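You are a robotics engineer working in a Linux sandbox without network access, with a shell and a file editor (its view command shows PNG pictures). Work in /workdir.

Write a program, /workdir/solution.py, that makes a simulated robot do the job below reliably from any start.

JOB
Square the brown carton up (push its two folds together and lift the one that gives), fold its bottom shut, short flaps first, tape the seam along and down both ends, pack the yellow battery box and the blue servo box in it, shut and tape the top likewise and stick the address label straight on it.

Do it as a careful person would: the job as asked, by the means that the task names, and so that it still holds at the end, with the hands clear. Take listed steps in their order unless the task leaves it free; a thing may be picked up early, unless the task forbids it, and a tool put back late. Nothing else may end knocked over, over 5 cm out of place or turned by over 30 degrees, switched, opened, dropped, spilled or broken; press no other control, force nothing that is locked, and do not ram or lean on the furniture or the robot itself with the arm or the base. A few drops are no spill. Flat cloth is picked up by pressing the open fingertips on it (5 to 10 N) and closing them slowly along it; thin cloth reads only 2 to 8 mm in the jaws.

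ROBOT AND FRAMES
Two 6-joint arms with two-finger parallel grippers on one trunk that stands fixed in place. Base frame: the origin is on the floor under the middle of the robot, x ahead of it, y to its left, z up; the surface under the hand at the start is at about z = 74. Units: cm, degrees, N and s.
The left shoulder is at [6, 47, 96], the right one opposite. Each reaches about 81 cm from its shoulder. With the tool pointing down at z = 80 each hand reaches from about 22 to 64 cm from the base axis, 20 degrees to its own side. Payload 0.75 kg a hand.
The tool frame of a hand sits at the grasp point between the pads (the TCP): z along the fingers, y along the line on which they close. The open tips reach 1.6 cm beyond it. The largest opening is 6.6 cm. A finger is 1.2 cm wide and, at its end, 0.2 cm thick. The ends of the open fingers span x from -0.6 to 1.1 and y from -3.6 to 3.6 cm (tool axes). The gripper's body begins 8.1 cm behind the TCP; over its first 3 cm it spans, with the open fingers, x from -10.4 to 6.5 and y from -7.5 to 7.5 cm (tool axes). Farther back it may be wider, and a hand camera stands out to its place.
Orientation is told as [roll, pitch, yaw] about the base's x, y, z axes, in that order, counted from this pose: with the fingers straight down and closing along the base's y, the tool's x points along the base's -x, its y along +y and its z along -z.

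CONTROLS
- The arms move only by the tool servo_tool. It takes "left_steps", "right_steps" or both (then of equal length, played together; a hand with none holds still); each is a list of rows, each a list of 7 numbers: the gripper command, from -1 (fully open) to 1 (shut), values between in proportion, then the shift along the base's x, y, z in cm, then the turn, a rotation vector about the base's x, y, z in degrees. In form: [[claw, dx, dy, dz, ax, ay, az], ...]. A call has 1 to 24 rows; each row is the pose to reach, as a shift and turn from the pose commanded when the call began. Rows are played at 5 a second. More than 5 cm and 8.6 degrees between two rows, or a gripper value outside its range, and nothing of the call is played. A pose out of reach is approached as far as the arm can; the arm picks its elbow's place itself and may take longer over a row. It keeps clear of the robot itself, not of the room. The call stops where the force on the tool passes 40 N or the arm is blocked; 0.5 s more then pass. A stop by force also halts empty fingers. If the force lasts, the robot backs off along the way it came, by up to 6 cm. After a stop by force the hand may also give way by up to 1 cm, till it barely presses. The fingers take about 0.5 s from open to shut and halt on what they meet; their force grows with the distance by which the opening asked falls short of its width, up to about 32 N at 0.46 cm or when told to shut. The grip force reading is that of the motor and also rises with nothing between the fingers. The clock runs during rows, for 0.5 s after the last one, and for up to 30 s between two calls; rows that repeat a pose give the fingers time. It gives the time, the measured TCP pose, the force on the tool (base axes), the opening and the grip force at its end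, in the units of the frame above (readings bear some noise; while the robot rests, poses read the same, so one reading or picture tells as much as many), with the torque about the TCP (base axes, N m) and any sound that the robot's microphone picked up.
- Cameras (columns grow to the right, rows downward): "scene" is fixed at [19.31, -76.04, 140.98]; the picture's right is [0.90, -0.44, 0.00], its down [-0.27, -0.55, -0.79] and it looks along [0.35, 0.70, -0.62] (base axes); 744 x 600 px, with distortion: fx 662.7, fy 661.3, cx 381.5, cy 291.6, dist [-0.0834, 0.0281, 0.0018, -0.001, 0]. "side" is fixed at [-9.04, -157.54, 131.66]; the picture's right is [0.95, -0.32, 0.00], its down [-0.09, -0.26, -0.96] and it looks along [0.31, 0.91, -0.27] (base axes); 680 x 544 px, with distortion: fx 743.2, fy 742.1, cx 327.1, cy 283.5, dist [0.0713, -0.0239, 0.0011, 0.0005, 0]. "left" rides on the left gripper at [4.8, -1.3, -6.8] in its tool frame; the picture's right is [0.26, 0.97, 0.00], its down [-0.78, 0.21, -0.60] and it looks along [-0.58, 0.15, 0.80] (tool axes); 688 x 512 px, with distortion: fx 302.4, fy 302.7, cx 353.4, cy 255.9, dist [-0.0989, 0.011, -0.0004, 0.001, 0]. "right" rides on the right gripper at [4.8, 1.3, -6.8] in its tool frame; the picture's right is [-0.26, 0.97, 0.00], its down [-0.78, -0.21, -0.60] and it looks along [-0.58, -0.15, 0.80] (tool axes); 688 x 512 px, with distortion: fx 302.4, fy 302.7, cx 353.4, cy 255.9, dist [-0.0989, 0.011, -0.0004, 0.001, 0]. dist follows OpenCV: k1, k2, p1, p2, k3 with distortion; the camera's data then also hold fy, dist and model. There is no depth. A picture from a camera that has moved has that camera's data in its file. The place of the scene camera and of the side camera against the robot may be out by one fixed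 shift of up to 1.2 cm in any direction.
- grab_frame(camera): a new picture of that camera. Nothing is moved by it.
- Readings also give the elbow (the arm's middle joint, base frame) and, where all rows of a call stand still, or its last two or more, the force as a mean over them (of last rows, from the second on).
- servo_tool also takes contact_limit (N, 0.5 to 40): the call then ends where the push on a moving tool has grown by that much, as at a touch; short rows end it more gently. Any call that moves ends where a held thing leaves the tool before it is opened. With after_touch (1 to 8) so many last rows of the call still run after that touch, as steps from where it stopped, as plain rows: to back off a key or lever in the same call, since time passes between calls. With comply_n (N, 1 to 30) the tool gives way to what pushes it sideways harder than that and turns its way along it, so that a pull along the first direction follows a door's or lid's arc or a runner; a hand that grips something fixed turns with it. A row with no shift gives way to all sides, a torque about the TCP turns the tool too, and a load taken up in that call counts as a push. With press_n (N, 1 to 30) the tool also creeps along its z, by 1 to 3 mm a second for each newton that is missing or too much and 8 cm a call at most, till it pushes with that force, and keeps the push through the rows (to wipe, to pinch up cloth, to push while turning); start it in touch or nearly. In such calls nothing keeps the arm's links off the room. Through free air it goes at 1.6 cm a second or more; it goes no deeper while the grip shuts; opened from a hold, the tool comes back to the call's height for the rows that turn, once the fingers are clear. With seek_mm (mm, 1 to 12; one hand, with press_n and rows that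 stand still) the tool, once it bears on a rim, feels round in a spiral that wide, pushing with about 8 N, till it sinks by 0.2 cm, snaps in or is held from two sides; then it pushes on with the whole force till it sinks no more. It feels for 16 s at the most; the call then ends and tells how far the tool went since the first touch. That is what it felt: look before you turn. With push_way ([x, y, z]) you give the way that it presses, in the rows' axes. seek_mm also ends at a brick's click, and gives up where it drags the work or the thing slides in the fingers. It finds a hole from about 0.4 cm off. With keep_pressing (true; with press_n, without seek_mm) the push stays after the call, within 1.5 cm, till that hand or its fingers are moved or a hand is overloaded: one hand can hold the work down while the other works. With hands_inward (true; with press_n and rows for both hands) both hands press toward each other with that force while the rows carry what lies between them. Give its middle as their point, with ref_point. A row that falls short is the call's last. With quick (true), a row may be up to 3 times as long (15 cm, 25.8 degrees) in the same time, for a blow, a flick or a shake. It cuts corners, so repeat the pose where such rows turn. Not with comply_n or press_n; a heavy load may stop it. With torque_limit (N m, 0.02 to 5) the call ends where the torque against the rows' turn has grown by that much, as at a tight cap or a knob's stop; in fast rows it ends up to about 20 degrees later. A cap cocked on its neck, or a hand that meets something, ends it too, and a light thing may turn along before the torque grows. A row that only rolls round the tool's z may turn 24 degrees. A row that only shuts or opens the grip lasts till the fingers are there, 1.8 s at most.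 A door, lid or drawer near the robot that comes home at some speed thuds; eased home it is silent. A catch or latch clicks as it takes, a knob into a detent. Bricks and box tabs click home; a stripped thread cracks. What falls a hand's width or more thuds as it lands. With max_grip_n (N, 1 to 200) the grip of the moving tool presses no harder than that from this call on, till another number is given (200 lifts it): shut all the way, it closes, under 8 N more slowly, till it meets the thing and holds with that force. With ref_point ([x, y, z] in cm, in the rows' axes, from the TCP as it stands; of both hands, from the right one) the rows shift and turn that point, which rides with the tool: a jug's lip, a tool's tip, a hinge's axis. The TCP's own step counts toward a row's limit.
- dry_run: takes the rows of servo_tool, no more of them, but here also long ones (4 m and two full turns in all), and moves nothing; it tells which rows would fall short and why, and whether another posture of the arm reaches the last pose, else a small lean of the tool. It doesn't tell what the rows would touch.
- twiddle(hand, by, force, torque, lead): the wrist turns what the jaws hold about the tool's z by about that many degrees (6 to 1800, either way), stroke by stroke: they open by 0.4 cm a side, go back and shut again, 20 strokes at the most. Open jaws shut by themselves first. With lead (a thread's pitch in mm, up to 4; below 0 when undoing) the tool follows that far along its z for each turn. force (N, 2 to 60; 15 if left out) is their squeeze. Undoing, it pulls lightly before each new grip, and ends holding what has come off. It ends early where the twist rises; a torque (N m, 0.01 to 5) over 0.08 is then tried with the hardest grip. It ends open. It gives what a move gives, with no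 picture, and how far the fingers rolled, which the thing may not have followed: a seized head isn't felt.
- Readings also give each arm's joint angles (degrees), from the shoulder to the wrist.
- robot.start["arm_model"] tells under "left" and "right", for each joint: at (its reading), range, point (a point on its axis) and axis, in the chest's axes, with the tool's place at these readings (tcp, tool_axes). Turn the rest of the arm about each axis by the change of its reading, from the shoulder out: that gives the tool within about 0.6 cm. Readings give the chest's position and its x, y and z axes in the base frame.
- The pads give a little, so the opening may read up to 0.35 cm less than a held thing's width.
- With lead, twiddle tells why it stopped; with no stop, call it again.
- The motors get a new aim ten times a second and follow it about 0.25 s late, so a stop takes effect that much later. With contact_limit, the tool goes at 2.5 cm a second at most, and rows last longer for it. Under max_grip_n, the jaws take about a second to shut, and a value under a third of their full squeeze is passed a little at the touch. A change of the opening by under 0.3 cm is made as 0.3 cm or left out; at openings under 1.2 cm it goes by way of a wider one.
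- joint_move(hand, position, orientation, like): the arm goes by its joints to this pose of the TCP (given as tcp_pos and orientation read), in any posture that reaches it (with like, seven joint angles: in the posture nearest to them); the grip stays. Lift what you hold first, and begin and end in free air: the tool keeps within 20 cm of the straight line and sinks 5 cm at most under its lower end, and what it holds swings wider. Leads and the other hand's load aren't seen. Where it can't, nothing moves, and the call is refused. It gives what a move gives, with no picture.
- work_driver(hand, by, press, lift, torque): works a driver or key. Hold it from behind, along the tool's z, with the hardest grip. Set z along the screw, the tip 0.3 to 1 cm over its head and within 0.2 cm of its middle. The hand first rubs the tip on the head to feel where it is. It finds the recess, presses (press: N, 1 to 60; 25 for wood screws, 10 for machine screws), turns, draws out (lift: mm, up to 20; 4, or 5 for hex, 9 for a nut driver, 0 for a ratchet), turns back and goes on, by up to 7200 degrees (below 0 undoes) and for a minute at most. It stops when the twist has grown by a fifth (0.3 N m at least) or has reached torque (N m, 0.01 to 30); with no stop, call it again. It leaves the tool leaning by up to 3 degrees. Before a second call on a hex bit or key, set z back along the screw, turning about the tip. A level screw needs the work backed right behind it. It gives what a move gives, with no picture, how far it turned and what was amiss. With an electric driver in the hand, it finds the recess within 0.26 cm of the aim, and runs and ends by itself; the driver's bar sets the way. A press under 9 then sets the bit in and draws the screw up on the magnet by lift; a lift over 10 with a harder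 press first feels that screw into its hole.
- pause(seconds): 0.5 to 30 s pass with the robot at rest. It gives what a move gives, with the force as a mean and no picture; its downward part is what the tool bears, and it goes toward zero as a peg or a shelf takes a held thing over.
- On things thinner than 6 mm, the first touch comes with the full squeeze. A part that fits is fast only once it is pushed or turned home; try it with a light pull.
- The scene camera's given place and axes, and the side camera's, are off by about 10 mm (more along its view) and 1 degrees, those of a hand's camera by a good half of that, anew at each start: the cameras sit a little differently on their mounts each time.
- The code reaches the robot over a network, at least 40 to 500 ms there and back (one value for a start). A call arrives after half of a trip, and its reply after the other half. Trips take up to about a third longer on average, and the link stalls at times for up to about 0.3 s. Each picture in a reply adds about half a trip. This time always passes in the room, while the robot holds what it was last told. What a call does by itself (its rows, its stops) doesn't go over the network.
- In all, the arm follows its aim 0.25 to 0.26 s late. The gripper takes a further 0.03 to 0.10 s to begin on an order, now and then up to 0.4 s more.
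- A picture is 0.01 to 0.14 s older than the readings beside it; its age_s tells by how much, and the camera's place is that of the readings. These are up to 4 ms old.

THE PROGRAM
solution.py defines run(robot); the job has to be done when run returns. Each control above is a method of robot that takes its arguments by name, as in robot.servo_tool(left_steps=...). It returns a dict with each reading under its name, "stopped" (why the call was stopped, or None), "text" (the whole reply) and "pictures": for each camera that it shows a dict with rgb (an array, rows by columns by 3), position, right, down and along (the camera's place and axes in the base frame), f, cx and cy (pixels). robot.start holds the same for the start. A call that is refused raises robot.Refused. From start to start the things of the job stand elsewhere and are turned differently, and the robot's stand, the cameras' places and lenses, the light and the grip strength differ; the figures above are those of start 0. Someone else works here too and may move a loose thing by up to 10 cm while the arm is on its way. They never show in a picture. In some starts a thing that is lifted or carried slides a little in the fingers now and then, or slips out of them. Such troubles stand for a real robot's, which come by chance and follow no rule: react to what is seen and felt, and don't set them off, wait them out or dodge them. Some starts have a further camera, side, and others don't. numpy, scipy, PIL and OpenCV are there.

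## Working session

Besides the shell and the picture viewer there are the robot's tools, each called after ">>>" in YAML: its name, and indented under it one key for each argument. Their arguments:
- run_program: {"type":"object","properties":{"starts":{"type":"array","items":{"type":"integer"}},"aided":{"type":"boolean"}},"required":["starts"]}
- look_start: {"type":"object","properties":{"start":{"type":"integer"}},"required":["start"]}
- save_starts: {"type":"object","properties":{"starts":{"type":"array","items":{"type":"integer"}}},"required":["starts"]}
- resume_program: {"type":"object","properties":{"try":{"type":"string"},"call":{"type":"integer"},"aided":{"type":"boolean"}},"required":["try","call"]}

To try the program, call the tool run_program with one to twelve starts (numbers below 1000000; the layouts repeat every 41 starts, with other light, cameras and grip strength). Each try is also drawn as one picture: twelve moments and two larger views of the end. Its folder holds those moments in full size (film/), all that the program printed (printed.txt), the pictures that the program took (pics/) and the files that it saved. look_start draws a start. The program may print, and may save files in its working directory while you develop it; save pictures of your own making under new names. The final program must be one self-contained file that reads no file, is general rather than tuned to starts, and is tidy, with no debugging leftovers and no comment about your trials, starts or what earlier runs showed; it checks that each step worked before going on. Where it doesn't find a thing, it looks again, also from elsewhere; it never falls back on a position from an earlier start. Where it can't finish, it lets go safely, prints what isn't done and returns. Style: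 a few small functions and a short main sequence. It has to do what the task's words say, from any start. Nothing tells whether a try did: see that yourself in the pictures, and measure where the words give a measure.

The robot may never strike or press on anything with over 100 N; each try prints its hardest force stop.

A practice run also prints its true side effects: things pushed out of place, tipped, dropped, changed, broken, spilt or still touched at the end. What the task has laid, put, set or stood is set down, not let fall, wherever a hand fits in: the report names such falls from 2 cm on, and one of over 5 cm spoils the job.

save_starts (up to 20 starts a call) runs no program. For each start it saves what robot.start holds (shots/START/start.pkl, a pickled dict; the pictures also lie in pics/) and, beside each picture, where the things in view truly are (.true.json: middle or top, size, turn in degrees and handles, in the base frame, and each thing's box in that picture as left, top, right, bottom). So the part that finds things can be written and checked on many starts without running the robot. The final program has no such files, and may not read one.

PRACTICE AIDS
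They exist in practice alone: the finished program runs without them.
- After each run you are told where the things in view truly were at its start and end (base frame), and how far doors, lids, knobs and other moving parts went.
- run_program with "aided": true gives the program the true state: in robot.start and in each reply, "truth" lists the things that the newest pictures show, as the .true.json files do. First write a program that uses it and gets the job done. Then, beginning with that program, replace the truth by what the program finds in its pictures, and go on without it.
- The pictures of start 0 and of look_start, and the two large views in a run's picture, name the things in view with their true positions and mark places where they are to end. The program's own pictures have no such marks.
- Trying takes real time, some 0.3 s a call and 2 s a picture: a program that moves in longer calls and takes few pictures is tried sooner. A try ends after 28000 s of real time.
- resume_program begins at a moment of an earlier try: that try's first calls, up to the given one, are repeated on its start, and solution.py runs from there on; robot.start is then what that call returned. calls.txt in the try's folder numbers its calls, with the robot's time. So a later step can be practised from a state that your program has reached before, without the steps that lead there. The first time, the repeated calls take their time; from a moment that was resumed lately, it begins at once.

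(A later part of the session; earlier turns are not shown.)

```bash
cd /workdir; cat src/j_label.py; cat src/k_main.py
```

```text
# ---------------------------------------------------------------- the label

LABEL_GRIP = 3.9        # from its middle toward the end that stands out of the feeder


def take_label(bot):
    """The left fingers pinch the label's free end and draw it off its backing."""
    arm, label = bot.L, locate(bot, 'label')
    R = arm.easier(label.at(0, -LABEL_GRIP, 7.5), blade(label.v, 18))
    bot.travel({arm: (label.at(0, -11, 17), R, 3)})
    bot.reach({arm: [(label.at(0, -8, 7.9),)]})
    label = confirm(bot, arm, lambda x: placed(FEEDER, x), label)
    bot.reach({arm: [(label.at(0, -7, 7.8),), (label.at(0, -LABEL_GRIP, 7.8),)]}, step=0.6)
    bot.grip(arm, SHUT)
    lt(bot, 'shut')  #DEV
    bot.check(bot.go({arm: [(label.at(0, v, height),) for v, height in ((-6, 8.7), (-11, 11), (-14, 14), (-16, 20))]},
                     step=0.6, free=True))
    arm.busy = True


def see_label_hang(bot):
    """How far the label has slid across and along the left fingers, and how far it has turned between them."""
    def shape(x):
        faces = []
        for across, along, turned, droop in x:
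            side, ahead, flat = (R @ turn(Y, turned)).T[[0, 2, 1]]
            fold = p + (across - 3.8) * side + (along + LABEL_GRIP - 1.9) * ahead
            faces.append([face(fold, 7.6 * side, -3.8 * ahead),
                          face(fold, 7.6 * side, 7.6 * (cos(droop) * ahead - np.sign(flat[2]) * sin(droop) * flat))])
        return np.array(faces)

    views = look(bot, bot.R, bot.L.p + 4 * bot.L.R[:, 2], 25, [-0.5, 0.4, -1], [-0.1, 0.8, -1])
    p, R = bot.L.p, bot.L.R
    x, score = fit(views, shape, (0, 0, 0, 14), (0.6, 0.5, 8, 8), 1000, 0.6)
    print('   hang', x, round(score, 2))  #DEV
    cv2.imwrite('hang.png', np.hstack([draw(v, shape(x[None])[0]) for v in views]))  #DEV
    if score < 0.6:
        raise Trouble('the label is not in the fingers')
    return x[:3]


def dabbing(carton, u, gap, opening):
    return carton.at(u, 0, carton.rim + gap), turn(UP, carton.pose[2]) @ DOWN, opening


def lay_label(bot, carton):
    """The label's far end goes down first. The right hand holds it down while the left one slips out from under it."""
    def holding(angle, back=0.0, opening=SHUT):
        p = carton.at(5.7 - (5.5 + LABEL_GRIP) * cos(angle), 0, carton.rim + (5.5 + LABEL_GRIP) * sin(angle))
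        return p - nominal @ [across, 0, along] - back * axes[:, 2], axes, opening

    L, R = bot.arms
    axes = nominal = min((blade(carton.u, 36) @ roll for roll in (np.eye(3), FLIP)), key=lambda a: -a[:, 0] @ L.R[:, 0])
    across = along = 0
    stand_aside(bot, R)
    bot.reach({L: [(point(holding(65)[0], L.aim[2]), axes), holding(65)]}, step=1.5)
    across, along, turned = see_label_hang(bot)
    axes = nominal @ turn(Y, -turned)
    bot.travel({R: (carton.at(6, -8, carton.rim + 12), *dabbing(carton, 0, 0, 4)[1:])})
    bot.reach({L: [holding(60)]})
    bot.check(bot.go({L: [holding(a) for a in range(55, 10, -5)] + [holding(8)]}, step=0.4))
    lt(bot, 'laid', ('side',))  #DEV
    bot.reach({R: [dabbing(carton, 3.8, 5, 4), dabbing(carton, 3.8, 1.2, 4)]})
    bot.check(bot.go({R: [dabbing(carton, u, gap, 4) for u, gap in ((3.8, -0.5), (3.8, 1.2), (0.6, 1.2), (0.6, -0.5))]},
                     step=0.5))
    lt(bot, 'held', ('side',))  #DEV
    bot.check(bot.go({L: [holding(8, 0, 1), holding(8, 0, 1), holding(8, 4, 1)]}, step=0.4))
    lt(bot, 'out', ('side',))  #DEV
    L.busy = False
    bot.check(bot.move(L, L.aim + 12 * carton.v + 8 * UP, free=True))
    stand_aside(bot, L)
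    bot.check(bot.move(R, R.aim + 3 * UP, free=True))


def smooth_label(bot, label):
    """Both fingertips press the label down all over, from its middle outward."""
    arm = bot.R
    bot.reach({arm: [dabbing(label, 0, 4, 2), dabbing(label, 0, 0.5, 2)]})
    bot.check(bot.move(arm, *dabbing(label, 0, -0.1, 2), step=0.5))
    bot.bear(arm, 12)
    depth = label.local(arm.aim)[2] - label.rim
    for opening, u in itertools.product((2, 5.6), (0, -2.5, -4.7, 2.5, 4.7)):
        bot.check(bot.go({arm: [(point(arm.aim, TABLE + label.rim + 1.8),), dabbing(label, u, 1.8, opening),
                                dabbing(label, u, depth, opening)]}, step=0.8))
        tr(bot, 'dab')  #DEV
    rise(bot, arm)


def see_stuck_label(bot, carton):
    """The label's place on the carton, told like the carton's own; None if it is not there."""
    make_way(bot, bot.R)
    views = look(bot, bot.R, carton.at(0, 0, carton.rim), 24, 0.2 * carton.v - UP)
    pose, score = fit(views, lambda x: placed(block((11.4, 7.6, carton.rim))[:1], x), carton.pose, (1.5, 1, 6), 2000, 0.6)
    print('   stuck', carton.local(point(pose, 0))[:2], round(pose[2] - carton.pose[2], 1), round(score, 2))  #DEV
    return Carton(np.r_[pose, 90, carton.flaps], carton.rim) if score > 0.9 else None


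def stick_label(bot):
    carton = see_standing(bot)
    label = see_stuck_label(bot, carton)
    if label is None:
        take_label(bot)
        ck(bot, 'mid')  #DEV
        carton = see_standing(bot)
        lay_label(bot, carton)
        label = see_stuck_label(bot, carton)
    if label is None:
        raise Trouble('the label is not on the carton')
    smooth_label(bot, label)
    if abs(label.pose[2] - carton.pose[2]) > 8:
        print('The label is not straight.')


# ---------------------------------------------------------------- the job

def return_gun(bot):
    """Slides the gun back to where it lay, or as little to the right of that as the carton leaves room."""
    for shift in np.arange(0, 3.1, 0.5):
        goal = bot.places['home'] - shift * Y
        if clearance(bot, placed(ROLL, goal[None])[0, :, 0] * [1, 1, 0] + (TABLE + 3) * UP, 'gun') > 2.5:
            break
    slide_gun(bot, goal)


def clear_hands(bot):
    stand_aside(bot, *bot.arms)


STEPS = [('finding the things', take_stock), ('moving the tape gun aside', park_gun),
         ('moving the boxes aside', park_boxes), ('squaring the carton up', square_up),
         ('standing it up', stand_up), ('folding the short bottom flaps', shut_short_flaps),
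         ('shutting and taping the bottom', shut_and_tape), ('turning the carton over', turn_over),
         ('packing the yellow box', pack_yellow), ('packing the blue box', pack_blue),
         ('folding the short top flaps', shut_short_flaps), ('shutting and taping the top', shut_and_tape),
         ('sticking the label on', stick_label), ('putting the tape gun back', return_gun),
         ('taking the hands away', clear_hands)]


def attempt(bot, step, tries=3):
    """Does a step, and does it again where it has not worked. Tells whether it has worked."""
    for _ in range(tries):
        try:
            step(bot)
            return True
        except (Trouble, bot.robot.Refused) as trouble:
            print(trouble)
            failed(bot)  #DEV
            for arm in bot.arms:
                with contextlib.suppress(Trouble, bot.robot.Refused):
                    withdraw(bot, arm)
    return False


def run(robot):
    bot = Bot(robot)
    for k, (_, step) in enumerate(STEPS):
        if not attempt(bot, step):
            print('Not done:', ', '.join(name for name, _ in STEPS[k:]))
            return
```

```bash
cd /workdir; ls shots/0 shots/0/pics start0 start0/pics; cat shots/0/pics/*scene*.true.json | head -150
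```

```text
shots/0:
pics
start.pkl

shots/0/pics:
000_left.json
000_left.png
000_left.true.json
000_right.json
000_right.png
000_right.true.json
000_scene.json
000_scene.png
000_scene.true.json
000_side.json
000_side.png
000_side.true.json

start0:
pics

start0/pics:
000_left.json
000_left.png
000_right.json
000_right.png
000_scene.json
000_scene.png
000_side.json
000_side.png
{"time_s": 0.0, "things": [{"name": "brown carton", "centre": [37.7, -12.9, 74.2], "size": [20.0, 9.1, 0.4], "yaw": -77.0, "tilt": 0, "foot_top_z": [74.0, 74.3]}, {"name": "yellow battery box", "centre": [42.9, 8.9, 75.7], "size": [11.0, 3.5, 3.5], "yaw": 88.0, "tilt": 0, "foot_top_z": [74.0, 77.5], "box": [270, 245, 312, 303]}, {"name": "brown carton inside", "top": [33.9, -13.8, 81.3], "size": [18.8, 12.8], "yaw": -77.0}, {"name": "blue servo box", "centre": [30.2, 3.8, 75.4], "size": [7.0, 4.8, 2.8], "yaw": -118.0, "tilt": 0, "foot_top_z": [74.0, 76.8], "box": [202, 293, 245, 337]}, {"name": "address label", "centre": [53.6, 7.5, 81.5], "size": [7.6, 11.4, 0.0], "yaw": -87.0, "tilt": 0, "foot_top_z": [81.4, 81.6], "box": [314, 213, 394, 253]}, {"name": "brown carton back wall", "centre": [41.0, -26.5, 75.1], "moves": "turns", "axis": [-0.97, -0.23, 0.0], "pivot": [43.2, -36.2, 74.9], "now": 178.0, "shut_open": [90.0, 0.0], "box": [296, 370, 453, 502]}, {"name": "brown carton left wall", "centre": [37.1, -9.9, 74.8], "moves": "turns", "axis": [-0.97, -0.23, 0.0], "pivot": [38.7, -16.8, 74.9], "now": 2.0, "shut_open": [90.0, 0.0], "box": [246, 323, 350, 400]}, {"name": "brown carton back bottom flap", "centre": [33.0, -28.4, 75.1], "handles": [[31.1, -32.1, 75.1]], "moves": "turns", "axis": [0.23, -0.97, 0.0], "pivot": [36.5, -27.5, 75.1], "now": 0.0, "shut_open": [90.0, 0.0], "box": [252, 402,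 392, 535]}, {"name": "brown carton front bottom flap", "centre": [29.8, -14.7, 74.2], "handles": [[26.4, -12.2, 74.2]], "moves": "turns", "axis": [-0.23, 0.97, 0.0], "pivot": [33.3, -13.9, 74.2], "now": 0.0, "shut_open": [90.0, 0.0], "box": [203, 371, 296, 461]}, {"name": "brown carton left bottom flap", "centre": [29.5, -11.7, 74.8], "handles": [[27.4, -14.5, 74.9]], "moves": "turns", "axis": [0.23, -0.97, 0.03], "pivot": [33.0, -10.9, 74.8], "now": 0.0, "shut_open": [90.0, 0.0], "box": [204, 348, 298, 426]}, {"name": "brown carton right wall", "centre": [41.7, -29.4, 74.4], "moves": "turns", "axis": [-0.97, -0.23, 0.0], "pivot": [40.0, -22.6, 74.3], "now": 2.0, "shut_open": [90.0, 0.0], "box": [395, 463, 450, 502]}, {"name": "brown carton back top flap", "centre": [48.9, -24.6, 75.1], "handles": [[51.5, -24.0, 75.1]], "moves": "turns", "axis": [-0.23, 0.97, 0.0], "pivot": [45.4, -25.4, 75.1], "now": 0.0, "shut_open": [90.0, 0.0], "box": [353, 349, 490, 458]}, {"name": "brown carton front top flap", "centre": [45.7, -11.0, 74.2], "handles": [[48.3, -10.4, 74.2]], "moves": "turns", "axis": [0.23, -0.97, 0.0], "pivot": [42.2, -11.8, 74.2], "now": 0.0, "shut_open": [90.0, 0.0], "box": [335, 306, 389, 371]}, {"name": "brown carton left top flap", "centre": [44.6, -8.2, 74.8], "handles": [[47.3, -7.5, 74.8]], "moves": "turns", "axis": [-0.23, 0.97, -0.03], "pivot": [41.1, -9.0, 74.8], "now": 0.0, "shut_open": [90.0, 0.0], "box": [296, 305, 388, 371]}, {"name": "brown carton right bottom flap", "centre": [34.1, -31.2, 74.4], "handles": [[30.9, -29.7, 74.3]], "moves": "turns", "axis": [-0.23, 0.97, -0.03], "pivot": [37.6, -30.4, 74.4], "now": -0.0, "shut_open": [90.0, 0.0], "box": [345, 501, 393, 535]}, {"name": "brown carton right top flap", "centre": [49.2, -27.7, 74.4], "handles":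 [[51.8, -27.0, 74.4]], "moves": "turns", "axis": [0.23, -0.97, 0.03], "pivot": [45.7, -28.5, 74.4], "now": -0.0, "shut_open": [90.0, 0.0], "box": [452, 433, 488, 459]}]}
```

View /workdir/start0/pics/000_scene.png

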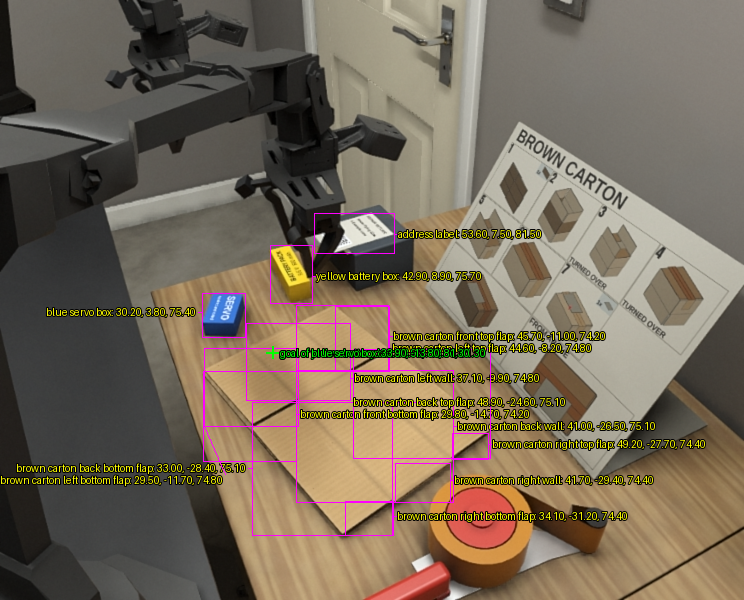

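View /workdir/v/a.png

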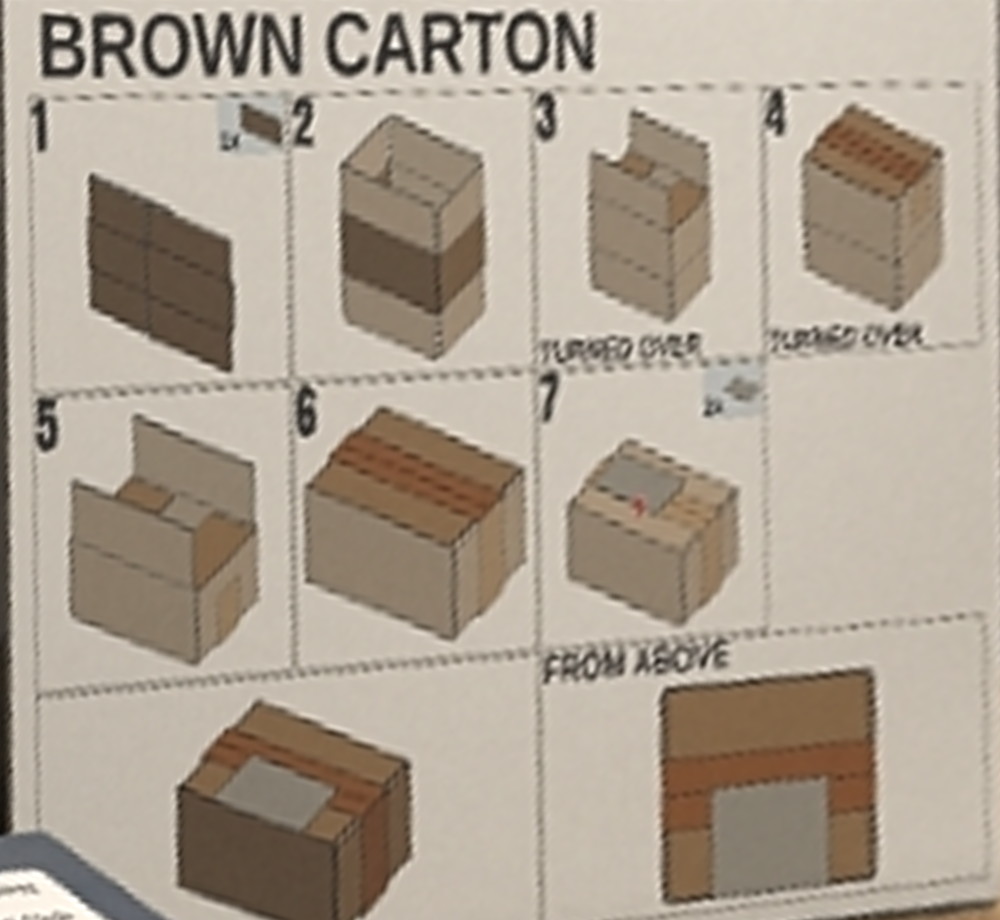

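```bash
cd /workdir; cat src/a_base.py
```

```text
"""Sets up a flat carton, tapes its bottom, packs two boxes, tapes its top and sticks the label on.

Lengths are in cm, angles in degrees. A hand's pose is the point between its fingertips and its tool axes.
"""
import contextlib
import functools
import itertools

import cv2
import numpy as np
from scipy import ndimage
from scipy.optimize import least_squares
from scipy.spatial.transform import Rotation

X, Y, UP = np.eye(3)
DOWN = np.diag([-1.0, 1.0, -1.0])       # tool axes with the fingers straight down
FLIP = np.diag([-1.0, -1.0, 1.0])       # half a roll of the hand
OPEN, SHUT = 6.6, 0.0                   # openings of the fingers
TABLE = 74.0
TIP = 1.6                               # from the TCP to the fingertips
FRICTION = np.array([0.17, 0.38, 0.45, 0.15, 0.3, 0.15])    # by how much each joint trails its command, unloaded
SAG = np.array([0, 1.6, -0.2, 0, 0, 0])                     # and by how much it hangs below it
JOINT_MIN = np.array([-175, -104, 16, -175, -105, -175])
JOINT_MAX = np.array([175, 70, 178, 175, 126, 175])
FINGER = np.array([[-0.6, 0, 0], [1.1, 0, 0], [-0.6, 0.3, 0], [1.1, 0.3, 0],       # from its inner face
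                   [3.2, 0, -7], [-3.2, 0, -7], [3.2, 1.9, -7], [-3.2, 1.9, -7]])
PALM = np.array([[x, y, z] for x, half, z in ((1.5, 7.5, -9.7), (-1.5, 7.5, -9.7), (6.5, 2.5, -8.2), (-10.4, 2.1, -11),
                                              (-7, 2.1, -9.7), (0, 3, -21)) for y in (-half, 0, half)])


class Trouble(Exception):
    """A step did not work."""


# ---------------------------------------------------------------- geometry

def unit(v):
    v = np.asarray(v, float)
    return v / np.linalg.norm(v)


def spin(vector):
    """The rotation matrix of a rotation vector."""
    return cv2.Rodrigues(np.radians(np.asarray(vector, float)))[0]


def turn(axis, angle):
    return spin(unit(axis) * angle)


def rotvec(R):
    return np.degrees(Rotation.from_matrix(R).as_rotvec())


def wrap(angle, period=360):
    return (angle + period / 2) % period - period / 2


def heading(angle):
    return turn(UP, angle) @ X


def bearing(v):
    return np.degrees(np.arctan2(v[1], v[0]))


def point(xy, z):
    return np.array([xy[0], xy[1], z], float)


def tool(z, y):
    """Tool axes with the fingers along z, closing along y."""
    z = unit(z)
    y = unit(np.asarray(y, float) - z * np.dot(y, z))
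    return np.column_stack([np.cross(y, z), y, z])


def slant(way, dip):
    """Tool axes with the fingers pointing that way and dipped below the level, the camera underneath."""
    return tool(cos(dip) * unit(way) - sin(dip) * UP, np.cross(UP, way))


def hand_points(p, R, opening=OPEN):
    """Points on the outside of a hand."""
    finger = np.concatenate([a + np.linspace(0, 1, 6)[:, None] * (b - a)
                             for a, b in zip(FINGER[[1, 0, 3, 2]], FINGER[4:])]) + opening / 2 * Y
    return p + np.concatenate([finger, finger * [1, -1, 1], PALM]) @ R.T


def extent(R, opening, way):
    """How far the fingertips stand out that way from the point between them."""
    tips = FINGER[:4] + opening / 2 * Y
    return (np.concatenate([tips, tips * [1, -1, 1]]) @ R.T @ way).max()


def cos(angle):
    return np.cos(np.radians(angle))


def sin(angle):
    return np.sin(np.radians(angle))


class Frame:
    """A place on the table, with the axes u (its heading) and v (to the left of that)."""

    def __init__(self, pose):
        self.pose = np.array(pose, float)
        self.u, self.v = heading(pose[2]), heading(pose[2] + 90)

    def at(self, u, v, height):
        return point(self.pose, TABLE + height) + u * self.u + v * self.v

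    def local(self, points):
        return (points - self.at(0, 0, 0)) @ np.column_stack([self.u, self.v, UP])


# ---------------------------------------------------------------- the arms

class Arm:
    """One arm: its kinematics, where it truly is (p, R), and where it was last sent (aim, aim_R)."""

    def __init__(self, side):
        self.side = side
        self.mirror = np.array([1, 1, 1, 1, 1, 1] if side == 'right' else [-1, 1, 1, -1, 1, -1])
        self.shoulder = np.array([6, -47 * self.mirror[0], 96.0])
        self.offset = np.zeros(6)       # true joint angles less the readings
        self.mount = np.zeros(6)        # shift and turn of the hand camera on its mount
        self.grip = OPEN
        self.busy = False               # holding the carton down

    def forward(self, q):
        a = q * self.mirror
        upper = spin(a[0] * UP) @ spin(a[1] * Y)
        fore = upper @ spin(a[2] * Y)
        R = fore @ spin(a[3] * UP) @ spin(a[4] * Y) @ spin(a[5] * UP)
        return self.shoulder + upper @ [5.95, 0, 30] + 30 * fore[:, 2] + (20 + TIP) * R[:, 2], R

    def wrist(self, p, R):
        """Where the wrist is at a pose, from the shoulder."""
        return p - (20 + TIP) * R[:, 2] - self.shoulder

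    def joints(self, p, R, near=None):
        """The joint angles for a pose, or None beyond reach."""
        w = self.wrist(p, R)
        waist, r, upper = bearing(w), np.hypot(w[0], w[1]), np.hypot(5.95, 30)
        c = (w @ w - upper ** 2 - 900) / (60 * upper)
        if abs(c) > 1:
            return None
        bend, crank = np.arccos(c), np.arctan2(5.95, 30)
        lift = np.degrees(np.arctan2(r, w[2]) - np.arctan2(30 * np.sin(bend), upper + 30 * np.cos(bend)) - crank)
        elbow = np.degrees(bend + crank)
        M = (spin(waist * UP) @ spin((lift + elbow) * Y)).T @ R
        pitch = np.degrees(np.arccos(np.clip(M[2, 2], -1, 1)))
        q = np.array([waist, lift, elbow, bearing(M[:, 2]), pitch, bearing(M[2] * [-1, 1, 1])])
        both = [wrap(q) * self.mirror, wrap(q + [0, 0, 0, 180, -2 * pitch, 180]) * self.mirror]
        return both[0] if near is None else near + min(wrap(np.array(both) - near), key=lambda d: np.abs(d).sum())

    def slack(self, p, R):
        """How far the nearest joint is from its end at this pose; below 0 it is out of reach."""
        q = self.joints(p, R)
        return -99.0 if q is None else min(np.min(q - JOINT_MIN), np.min(JOINT_MAX - q))

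    def ease(self, poses, q=None):
        """How far the joints keep from their ends, and the wrist from locking straight, on a way through the poses."""
        least = 99
        for p, R, *_ in poses:
            q = self.joints(p, R, q)
            if q is None:
                return -99
            least = min(least, *(q - JOINT_MIN), *(JOINT_MAX - q), abs(q[4]) - 8)
        return least

    def easier(self, p, R):
        """These tool axes or the same rolled half a turn, whichever twists the wrist less."""
        return min(R, R @ FLIP, key=lambda axes: 999 if self.slack(p, axes) < -90 else abs(self.joints(p, axes)[5]))

    def arc(self, end, n):
        """Joint angles that turn evenly to the end ones, with the arm raised where the hand would swing low."""
        t, start = np.linspace(0, 1, n + 1)[:, None], self.q + self.offset
        for rise in range(0, 25, 3):
            angles = start + t * (end - start) - rise * np.sin(np.pi * t) * np.eye(6)[1]
            lowest = np.array([hand_points(*self.forward(q))[:, 2].min() for q in angles])
            if lowest.min() > min(lowest[0], lowest[-1], 100) - 0.7:
                break
        return angles[1:]

    def true_pose(self, q, p, R, offset):
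        """Where a pose that is read at these joint angles truly is."""
        (p0, R0), (p1, R1) = self.forward(q), self.forward(q + offset)
        return p + p1 - p0, R1 @ R0.T @ R

    def read(self, reply):
        r = {k[len(self.side) + 1:]: v for k, v in reply.items() if k.startswith(self.side + '_')}
        R = Rotation.from_euler('xyz', r['orientation'], degrees=True).as_matrix() @ DOWN
        self.q = np.delete(np.array(r['joint angles'], float), 2)
        self.reading = (self.q, np.array(r['tcp_pos']) + TIP * R[:, 2], R)
        self.p, self.R = self.true_pose(*self.reading, self.offset)
        self.force = np.array(r.get('mean force', r['force']), float)
        self.width = r['width']

    def rest(self):
        """After a stop, aim and command are where the hand is."""
        self.aim, self.aim_R = self.p, self.R
        self.told, self.told_R = self.reading[1:]
        self.last, self.lead = self.q + self.offset, np.zeros(6)

    def trim(self):
        """In free air, the next move makes up for what the hand misses its aim by."""
        self.told = self.told + self.p - self.aim
        self.told_R = self.R @ self.aim_R.T @ self.told_R
        self.last = self.q + self.offset

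    def commands(self, path):
        """What to tell the arm for a path: less the joints' offsets and sag, and ahead by what friction holds back."""
        out = []
        for p, R, grip in path:
            q = self.joints(p, R, self.last)
            if q is None:
                raise Trouble(f'the {self.side} hand cannot reach {np.round(p)}')
            band = FRICTION + 0.52 * (sin(q[1] + 11) + sin(q[1] + q[2])) * np.eye(6)[1]
            self.lead = np.clip(self.lead + 8 * band * (q - self.last), -band, band)
            out.append((*self.forward(q - self.offset - SAG + self.lead), grip))
            self.last = q
        return out

    def rows(self, commands):
        """Rows for servo_tool, counted from what the arm was last told."""
        tcp, R0 = self.told - TIP * self.told_R[:, 2], self.told_R
        self.told, self.told_R = commands[-1][:2]
        return [[float(v) for v in (1 - 2 * grip / OPEN, *(p - TIP * R[:, 2] - tcp), *rotvec(R @ R0.T))]
                for p, R, grip in commands]


def interpolate(starts, goals, step, sweep):
    """For each arm, evenly spaced poses from its start through its goals; the arms pass their goals together."""
    paths, now = {arm: [] for arm in goals}, starts
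    for k in range(max(map(len, goals.values()))):
        to = {}
        for arm, stops in goals.items():
            stop = tuple(stops[min(k, len(stops) - 1)]) + (None,) * 3
            to[arm] = [old if new is None else new for old, new in zip(now[arm], stop)]
        turns = {arm: rotvec(to[arm][1] @ now[arm][1].T) for arm in goals}
        need = max(max(np.linalg.norm(to[arm][0] - now[arm][0]) / step, np.linalg.norm(turns[arm]) / sweep)
                   for arm in goals)
        for t in np.linspace(0, 1, max(1, int(np.ceil(need - 1e-6))) + 1)[1:]:
            for arm in goals:
                (p, R, _), (p1, _, grip) = now[arm], to[arm]
                paths[arm].append((p + t * (p1 - p), spin(t * turns[arm]) @ R, grip))
        now = to
    return paths


class Bot:
    """Moves both arms, in true coordinates."""

    def __init__(self, robot):
        self.robot = robot
        self.places, self.parking = {}, {}      # where things were last seen, and where they are out of the way
        self.edge = None                        # where the table begins, along x
        self.corner, self.flaps = 2, np.zeros(4)    # the angles of the carton's corners and of its upper flaps
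        self.rim = None                         # how high the carton's rim is, once it stands
        self.taped = False                      # whether tape holds its upper flaps
        self.heard = ''
        self.L, self.R = self.arms = Arm('left'), Arm('right')
        self.note(robot.start)
        for arm in self.arms:
            arm.rest()

    def note(self, reply):
        self.reply = reply
        self.heard += ''.join(line for line in reply['text'].splitlines() if line.startswith('heard'))
        for arm in self.arms:
            arm.read(reply)

    def pause(self, seconds=0.5):
        self.note(self.robot.pause(seconds=seconds))

    def play(self, paths, free=False, **options):
        """Plays a path for each arm. Gives the reason of a stop, or None."""
        commands = interpolate({arm: (arm.told, arm.told_R, arm.grip) for arm in paths},
                               {arm: arm.commands(path) for arm, path in paths.items()}, 4.5, 8)
        for arm, path in paths.items():
            arm.aim, arm.aim_R, arm.grip = path[-1]
        for i in range(0, max(map(len, commands.values())), 24):
            rows = {arm.side + '_steps': arm.rows(c[i:i + 24]) for arm, c in commands.items()}
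            self.note(self.robot.servo_tool(**rows, **options))
            why = self.reply['stopped']
            if why or 'out of reach' in self.reply['text']:
                self.recover(self.arms if why else paths, paths)
                return why or 'out of reach'
        if free:
            for arm in paths:
                arm.trim()
        return None

    def recover(self, stopped, moving):
        """A stop takes the commands back to where the hands are; a hand that held the carton down presses again."""
        holds = {arm: [(arm.aim, arm.aim_R)] for arm in stopped if arm.busy and arm not in moving}
        for arm in stopped:
            arm.rest()
        if holds:
            self.go(holds, step=0.7)

    def go(self, goals, step=2.5, sweep=5.5, **options):
        """Straight moves through goals = {arm: [(p, R, grip), ...]}; what is None or left out stays."""
        starts = {arm: (arm.aim, arm.aim_R, arm.grip) for arm in goals}
        return self.play(interpolate(starts, goals, step, sweep), **options)

    def move(self, arm, p=None, R=None, grip=None, **options):
        return self.go({arm: [(p, R, grip)]}, **options)

    def check(self, why):
        if why:
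            raise Trouble(f'a move was cut short ({why})')

    def travel(self, goals, like=None):
        """A move through free air to goals = {arm: (p, R, grip)}, in the usual posture or one like those angles."""
        ends = {arm: arm.joints(p, R, like) for arm, (p, R, _) in goals.items()}
        if any(q is None for q in ends.values()):
            raise Trouble('a pose is out of reach')
        for arm, q in ends.items():
            if q[4] * (arm.q + arm.offset)[4] < 0:
                self.bend_wrist(arm, q)
        n = int(max(np.abs(q - arm.q) @ [1.5, 1.5, 1.2, 0.7, 0.7, 0.7] for arm, q in ends.items()) / 6) + 3
        self.check(self.play({arm: [(*arm.forward(q), goals[arm][2]) for q in arm.arc(ends[arm], n)] for arm in goals},
                             free=True))

    def bend_wrist(self, arm, end):
        """Goes toward these joint angles till the wrist is bent their way; the straight wrist is passed by joints."""
        angles = arm.arc(end, 30)
        bend = angles[:, 4] * np.sign(end[4])
        if bend[0] < -10:
            self.check(self.play({arm: [(*arm.forward(q), arm.grip) for q in angles[bend < -10]]}))
        q = angles[bend >= min(10, bend[-1])][0] - arm.offset
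        p, R = arm.forward(q)
        self.note(self.robot.joint_move(hand=arm.side, position=(p - TIP * R[:, 2]).tolist(),
                                        orientation=Rotation.from_matrix(R @ DOWN).as_euler('xyz', degrees=True).tolist(),
                                        like=np.insert(q, 2, 0).tolist()))
        print('   hop', q, arm.q, self.reply['text'][:80].replace('\n', ' '))  #DEV
        arm.rest()
        arm.told, arm.told_R = p, R

    def reach(self, goals, **options):
        """A straight move through free air that ends exactly at its goals."""
        self.check(self.go(goals, free=True, **options))
        for _ in range(2):
            off = [arm for arm in goals if np.linalg.norm(arm.aim - arm.p) > 0.2]
            if off:
                self.check(self.go({arm: [()] for arm in off}, free=True))

    def bear(self, arm, force):
        """The hand goes on down until it pushes with that force, or nearly so where the arm is soft."""
        gone = 0
        while gone == 0 or (gone < 3.5 and arm.force[2] < force - 0.5):
            step = np.clip((force - arm.force[2]) / 20, 0.25, 0.7)
            gone += step
            self.check(self.move(arm, arm.aim - step * UP, step=0.5))
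        if arm.force[2] < force / 2:
            raise Trouble('the hand meets nothing to press on')

    def sink(self, arm, p, most, give):
        """The hand comes down by small steps, that much past p at most, till what it meets holds it back by give."""
        lag, force = np.clip(arm.p[2] - arm.aim[2], 0, 0.25) + give, max(arm.force[2], 0) + 12
        for height in np.arange(0.5, -most, -0.44 * give):
            if self.move(arm, p + height * UP) or arm.p[2] - arm.aim[2] > lag or arm.force[2] > force:
                break
        print('   landed', arm.side, (arm.p - p)[2].round(2), 'aim', round(height, 2), 'lag', round(lag, 2), 'F', round(force - 12), arm.force[2])  #DEV

    def land(self, arm, p, most=1.3):
        """The hand comes down on what is expected at p. Gives how much higher that was."""
        self.reach({arm: [(p + 1.6 * UP,), (p + 0.9 * UP,)]}, step=1)
        self.sink(arm, p, most, 0.5)
        return (arm.p - p) * UP

    def feel(self, arm, p):
        """The hand lands at p and lifts off again. Gives how much higher than p it has landed."""
        higher = self.land(arm, p)
        self.reach({arm: [(p + higher + 0.9 * UP,)]}, step=0.7)
        return higher

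    def grip(self, arm, opening, force=200):
        """Moves only the fingers; what slides between them on the way does not end that. Gives their opening."""
        for _ in range(10):
            why = self.play({arm: [(arm.aim, arm.aim_R, opening)] * 6}, max_grip_n=force)
            if 'held thing' not in (why or ''):
                break
        self.check(why)
        return arm.width
```

```bash
cd /workdir; for d in runs/124_* runs/125_*; do echo "$d $(grep -E 'stuck' $d/log.txt | tail -1) | $(grep -E ' hang' $d/log.txt | tail -1) | $(grep -E 'standing' $d/log.txt | tail -1 | cut -c1-90)"; done; ls runs/125_start240; tail -c 2500 runs/125_start240/printed.txt
```

```text
runs/124_start208    stuck [-0.4   0.07] -0.7 1.75 |    hang [ 0.08  0.85  0.43 16.46] 1.06 |    standing [ 36.6  -12.07 -19.84  92.78  90.   101.37  90.    95.14] 0.89
runs/124_start209    stuck [-0.83 -0.06] -0.9 1.71 |    hang [ 0.49  0.76  0.51 18.56] 0.86 |    standing [ 36.71 -12.1  -20.06  92.63  90.   101.56  90.    95.21] 0.81
runs/124_start212    stuck [-0.35  0.17] -0.3 1.82 |    hang [-0.08 -0.17  0.45 15.44] 1.04 |    standing [ 36.87 -11.75 -21.19  92.59  90.   103.84  90.    97.71] 0.91
runs/124_start216    stuck [-0.48  0.46] 0.1 1.43 |    hang [ 0.25  0.19  0.12 16.5 ] 0.92 |    standing [ 36.33 -12.82 -21.14  91.6   90.    96.86  90.    91.83] 0.87
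runs/124_start220    stuck [-0.34  0.22] -0.7 1.47 |    hang [-0.02 -0.2   0.97 16.3 ] 0.9 |    standing [ 36.62 -12.21 -20.55  92.46  90.    98.42  90.    94.87] 0.98
runs/124_start222    stuck [-0.61  0.26] -0.8 1.69 |    hang [ 0.03  0.01  1.23 18.35] 0.89 |    standing [ 36.65 -12.38 -18.23  92.38  90.   102.24  90.   101.29] 0.91
runs/124_start223    stuck [-0.22  0.37] -0.3 1.78 |    hang [-0.11  0.03  0.9  16.81] 1.0 |    standing [ 36.35 -12.22 -18.27  91.99  90.    96.72  90.   101.02] 0.78
runs/124_start224    stuck [-0.29  0.15] -0.9 1.8 |    hang [-0.48  0.09  0.8  17.14] 0.95 |    standing [ 36.69 -12.16 -19.8   92.83  90.   101.15  90.   100.44] 0.97
runs/124_start225  |  | 
runs/124_start231  |  | 
runs/124_start232    stuck [-0.63  0.19] -1.3 1.78 |    hang [-0.12  1.01  0.9  18.27] 0.96 |    standing [ 36.44 -12.21 -17.99  92.49  90.    96.21  90.    97.69] 0.93
runs/124_start233    stuck [-0.56  0.39] -0.5 1.55 |    hang [ 0.25  0.32  0.47 19.84] 0.98 |    standing [ 37.14 -12.28 -20.06  92.55  90.   101.68  90.    95.91] 0.91
runs/125_start225    stuck [-0.37  0.17] -0.8 1.62 |    hang [ 0.53  0.6   0.7  16.04] 0.98 |    standing [ 36.4  -12.25 -19.81  92.62  90.    96.95  90.    96.1 ] 0.9
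runs/125_start231  |  |    standing [ 36.47 -11.74 -22.73  93.18  90.    99.58  90.    98.69] 0.8
runs/125_start234    stuck [-0.33  0.37] -0.5 1.67 |    hang [ 0.07 -0.01  0.35 16.81] 1.01 |    standing [ 36.34 -12.56 -20.49  92.08  90.    99.65  90.   101.41] 0.88
runs/125_start236  |  |    standing [ 36.69 -12.2  -55.29  92.76   0.59   3.68   1.31  -0.47] 0.93
runs/125_start237    stuck [-0.43  0.21] -1.5 1.7 |    hang [-0.01  1.34  0.65 15.9 ] 0.99 |    standing [ 36.53 -11.81 -19.58  91.82  90.    99.86  90.   103.19] 0.88
runs/125_start238    stuck [-0.55  0.32] -0.7 1.73 |    hang [-0.02  0.07  0.54 16.87] 1.0 |    standing [ 36.65 -12.07 -19.01  92.68  90.   102.23  90.    96.65] 0.87
runs/125_start240    stuck [-0.3  0.2] -0.5 1.85 |    hang [ 0.26 -0.48  0.24 16.22] 0.96 |    standing [ 36.65 -12.32 -19.3   92.32  90.   102.72  90.   102.09] 0.88
runs/125_start241    stuck [-0.47  0.1 ] -0.4 1.58 |    hang [ 0.08  0.95  0.83 15.86] 1.0 |    standing [ 36.35 -12.42 -19.33  92.83  90.    95.56  90.    94.92] 1.0
runs/125_start242    stuck [-0.49 -0.01] -0.5 1.32 |    hang [-0.08  1.07  0.94 16.51] 0.97 |    standing [ 37.76 -12.77 -20.11  92.56  90.   100.58  90.    97.18] 1.0
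01_ck_s0_T191.6.pk
02_look.pk
03_look.pk
04_ck_s1_T226.1.pk
05_look.pk
06_look.pk
07_ck_s2_T325.9.pk
08_look.pk
09_ck_s2_T358.9.pk
1006_laid_side.png
1009_held_side.png
1011_out_side.png
10_look.pk
11_ck_s2_T395.1.pk
12_look.pk
13_ck_s2_T506.0.pk
14_look.pk
15_ck_s2_T577.4.pk
16_look.pk
17_ck_s3_T604.6.pk
18_look.pk
19_look.pk
20_ck_s4_T672.4.pk
21_look.pk
22_ck_s4_T755.9.pk
23_look.pk
24_ck_s5_T786.3.pk
25_look.pk
26_look.pk
27_look.pk
28_ck_s5_T923.8.pk
29_look.pk
30_hang.pk
31_look.pk
32_look.pk
33_look.pk
34_ck_s6_T1106.1.pk
35_look.pk
36_look.pk
37_look.pk
38_ck_s7_T1235.0.pk
39_look.pk
40_look.pk
41_look.pk
42_ck_s8_T1304.8.pk
43_look.pk
44_look.pk
45_look.pk
46_look.pk
47_look.pk
48_ck_s9_T1420.0.pk
49_look.pk
50_ck_s9_T1509.8.pk
51_look.pk
52_ck_s10_T1540.4.pk
53_look.pk
54_look.pk
557_leg1.png
561_leg-1.png
56_ck_s10_T1684.6.pk
57_look.pk
588_rolled_side.png
58_hang.pk
60_look.pk
61_look.pk
62_ck_s11_T1869.5.pk
64_look.pk
65_look.pk
66_ck_s11_T1946.9.pk
679_fail_scene.png
680_fail_side.png
681_fail_left.png
682_fail_right.png
69_look.pk
70_ck_s12_T2080.5.pk
71_look.pk
72_look.pk
73_ck_s13_T2114.6.pk
74_ck_s14_T2124.9.pk
944_leg1.png
948_leg-1.png
975_shut_scene.png
calls.txt
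film.png
hang.png
log.txt
printed.txt
solution.py
```

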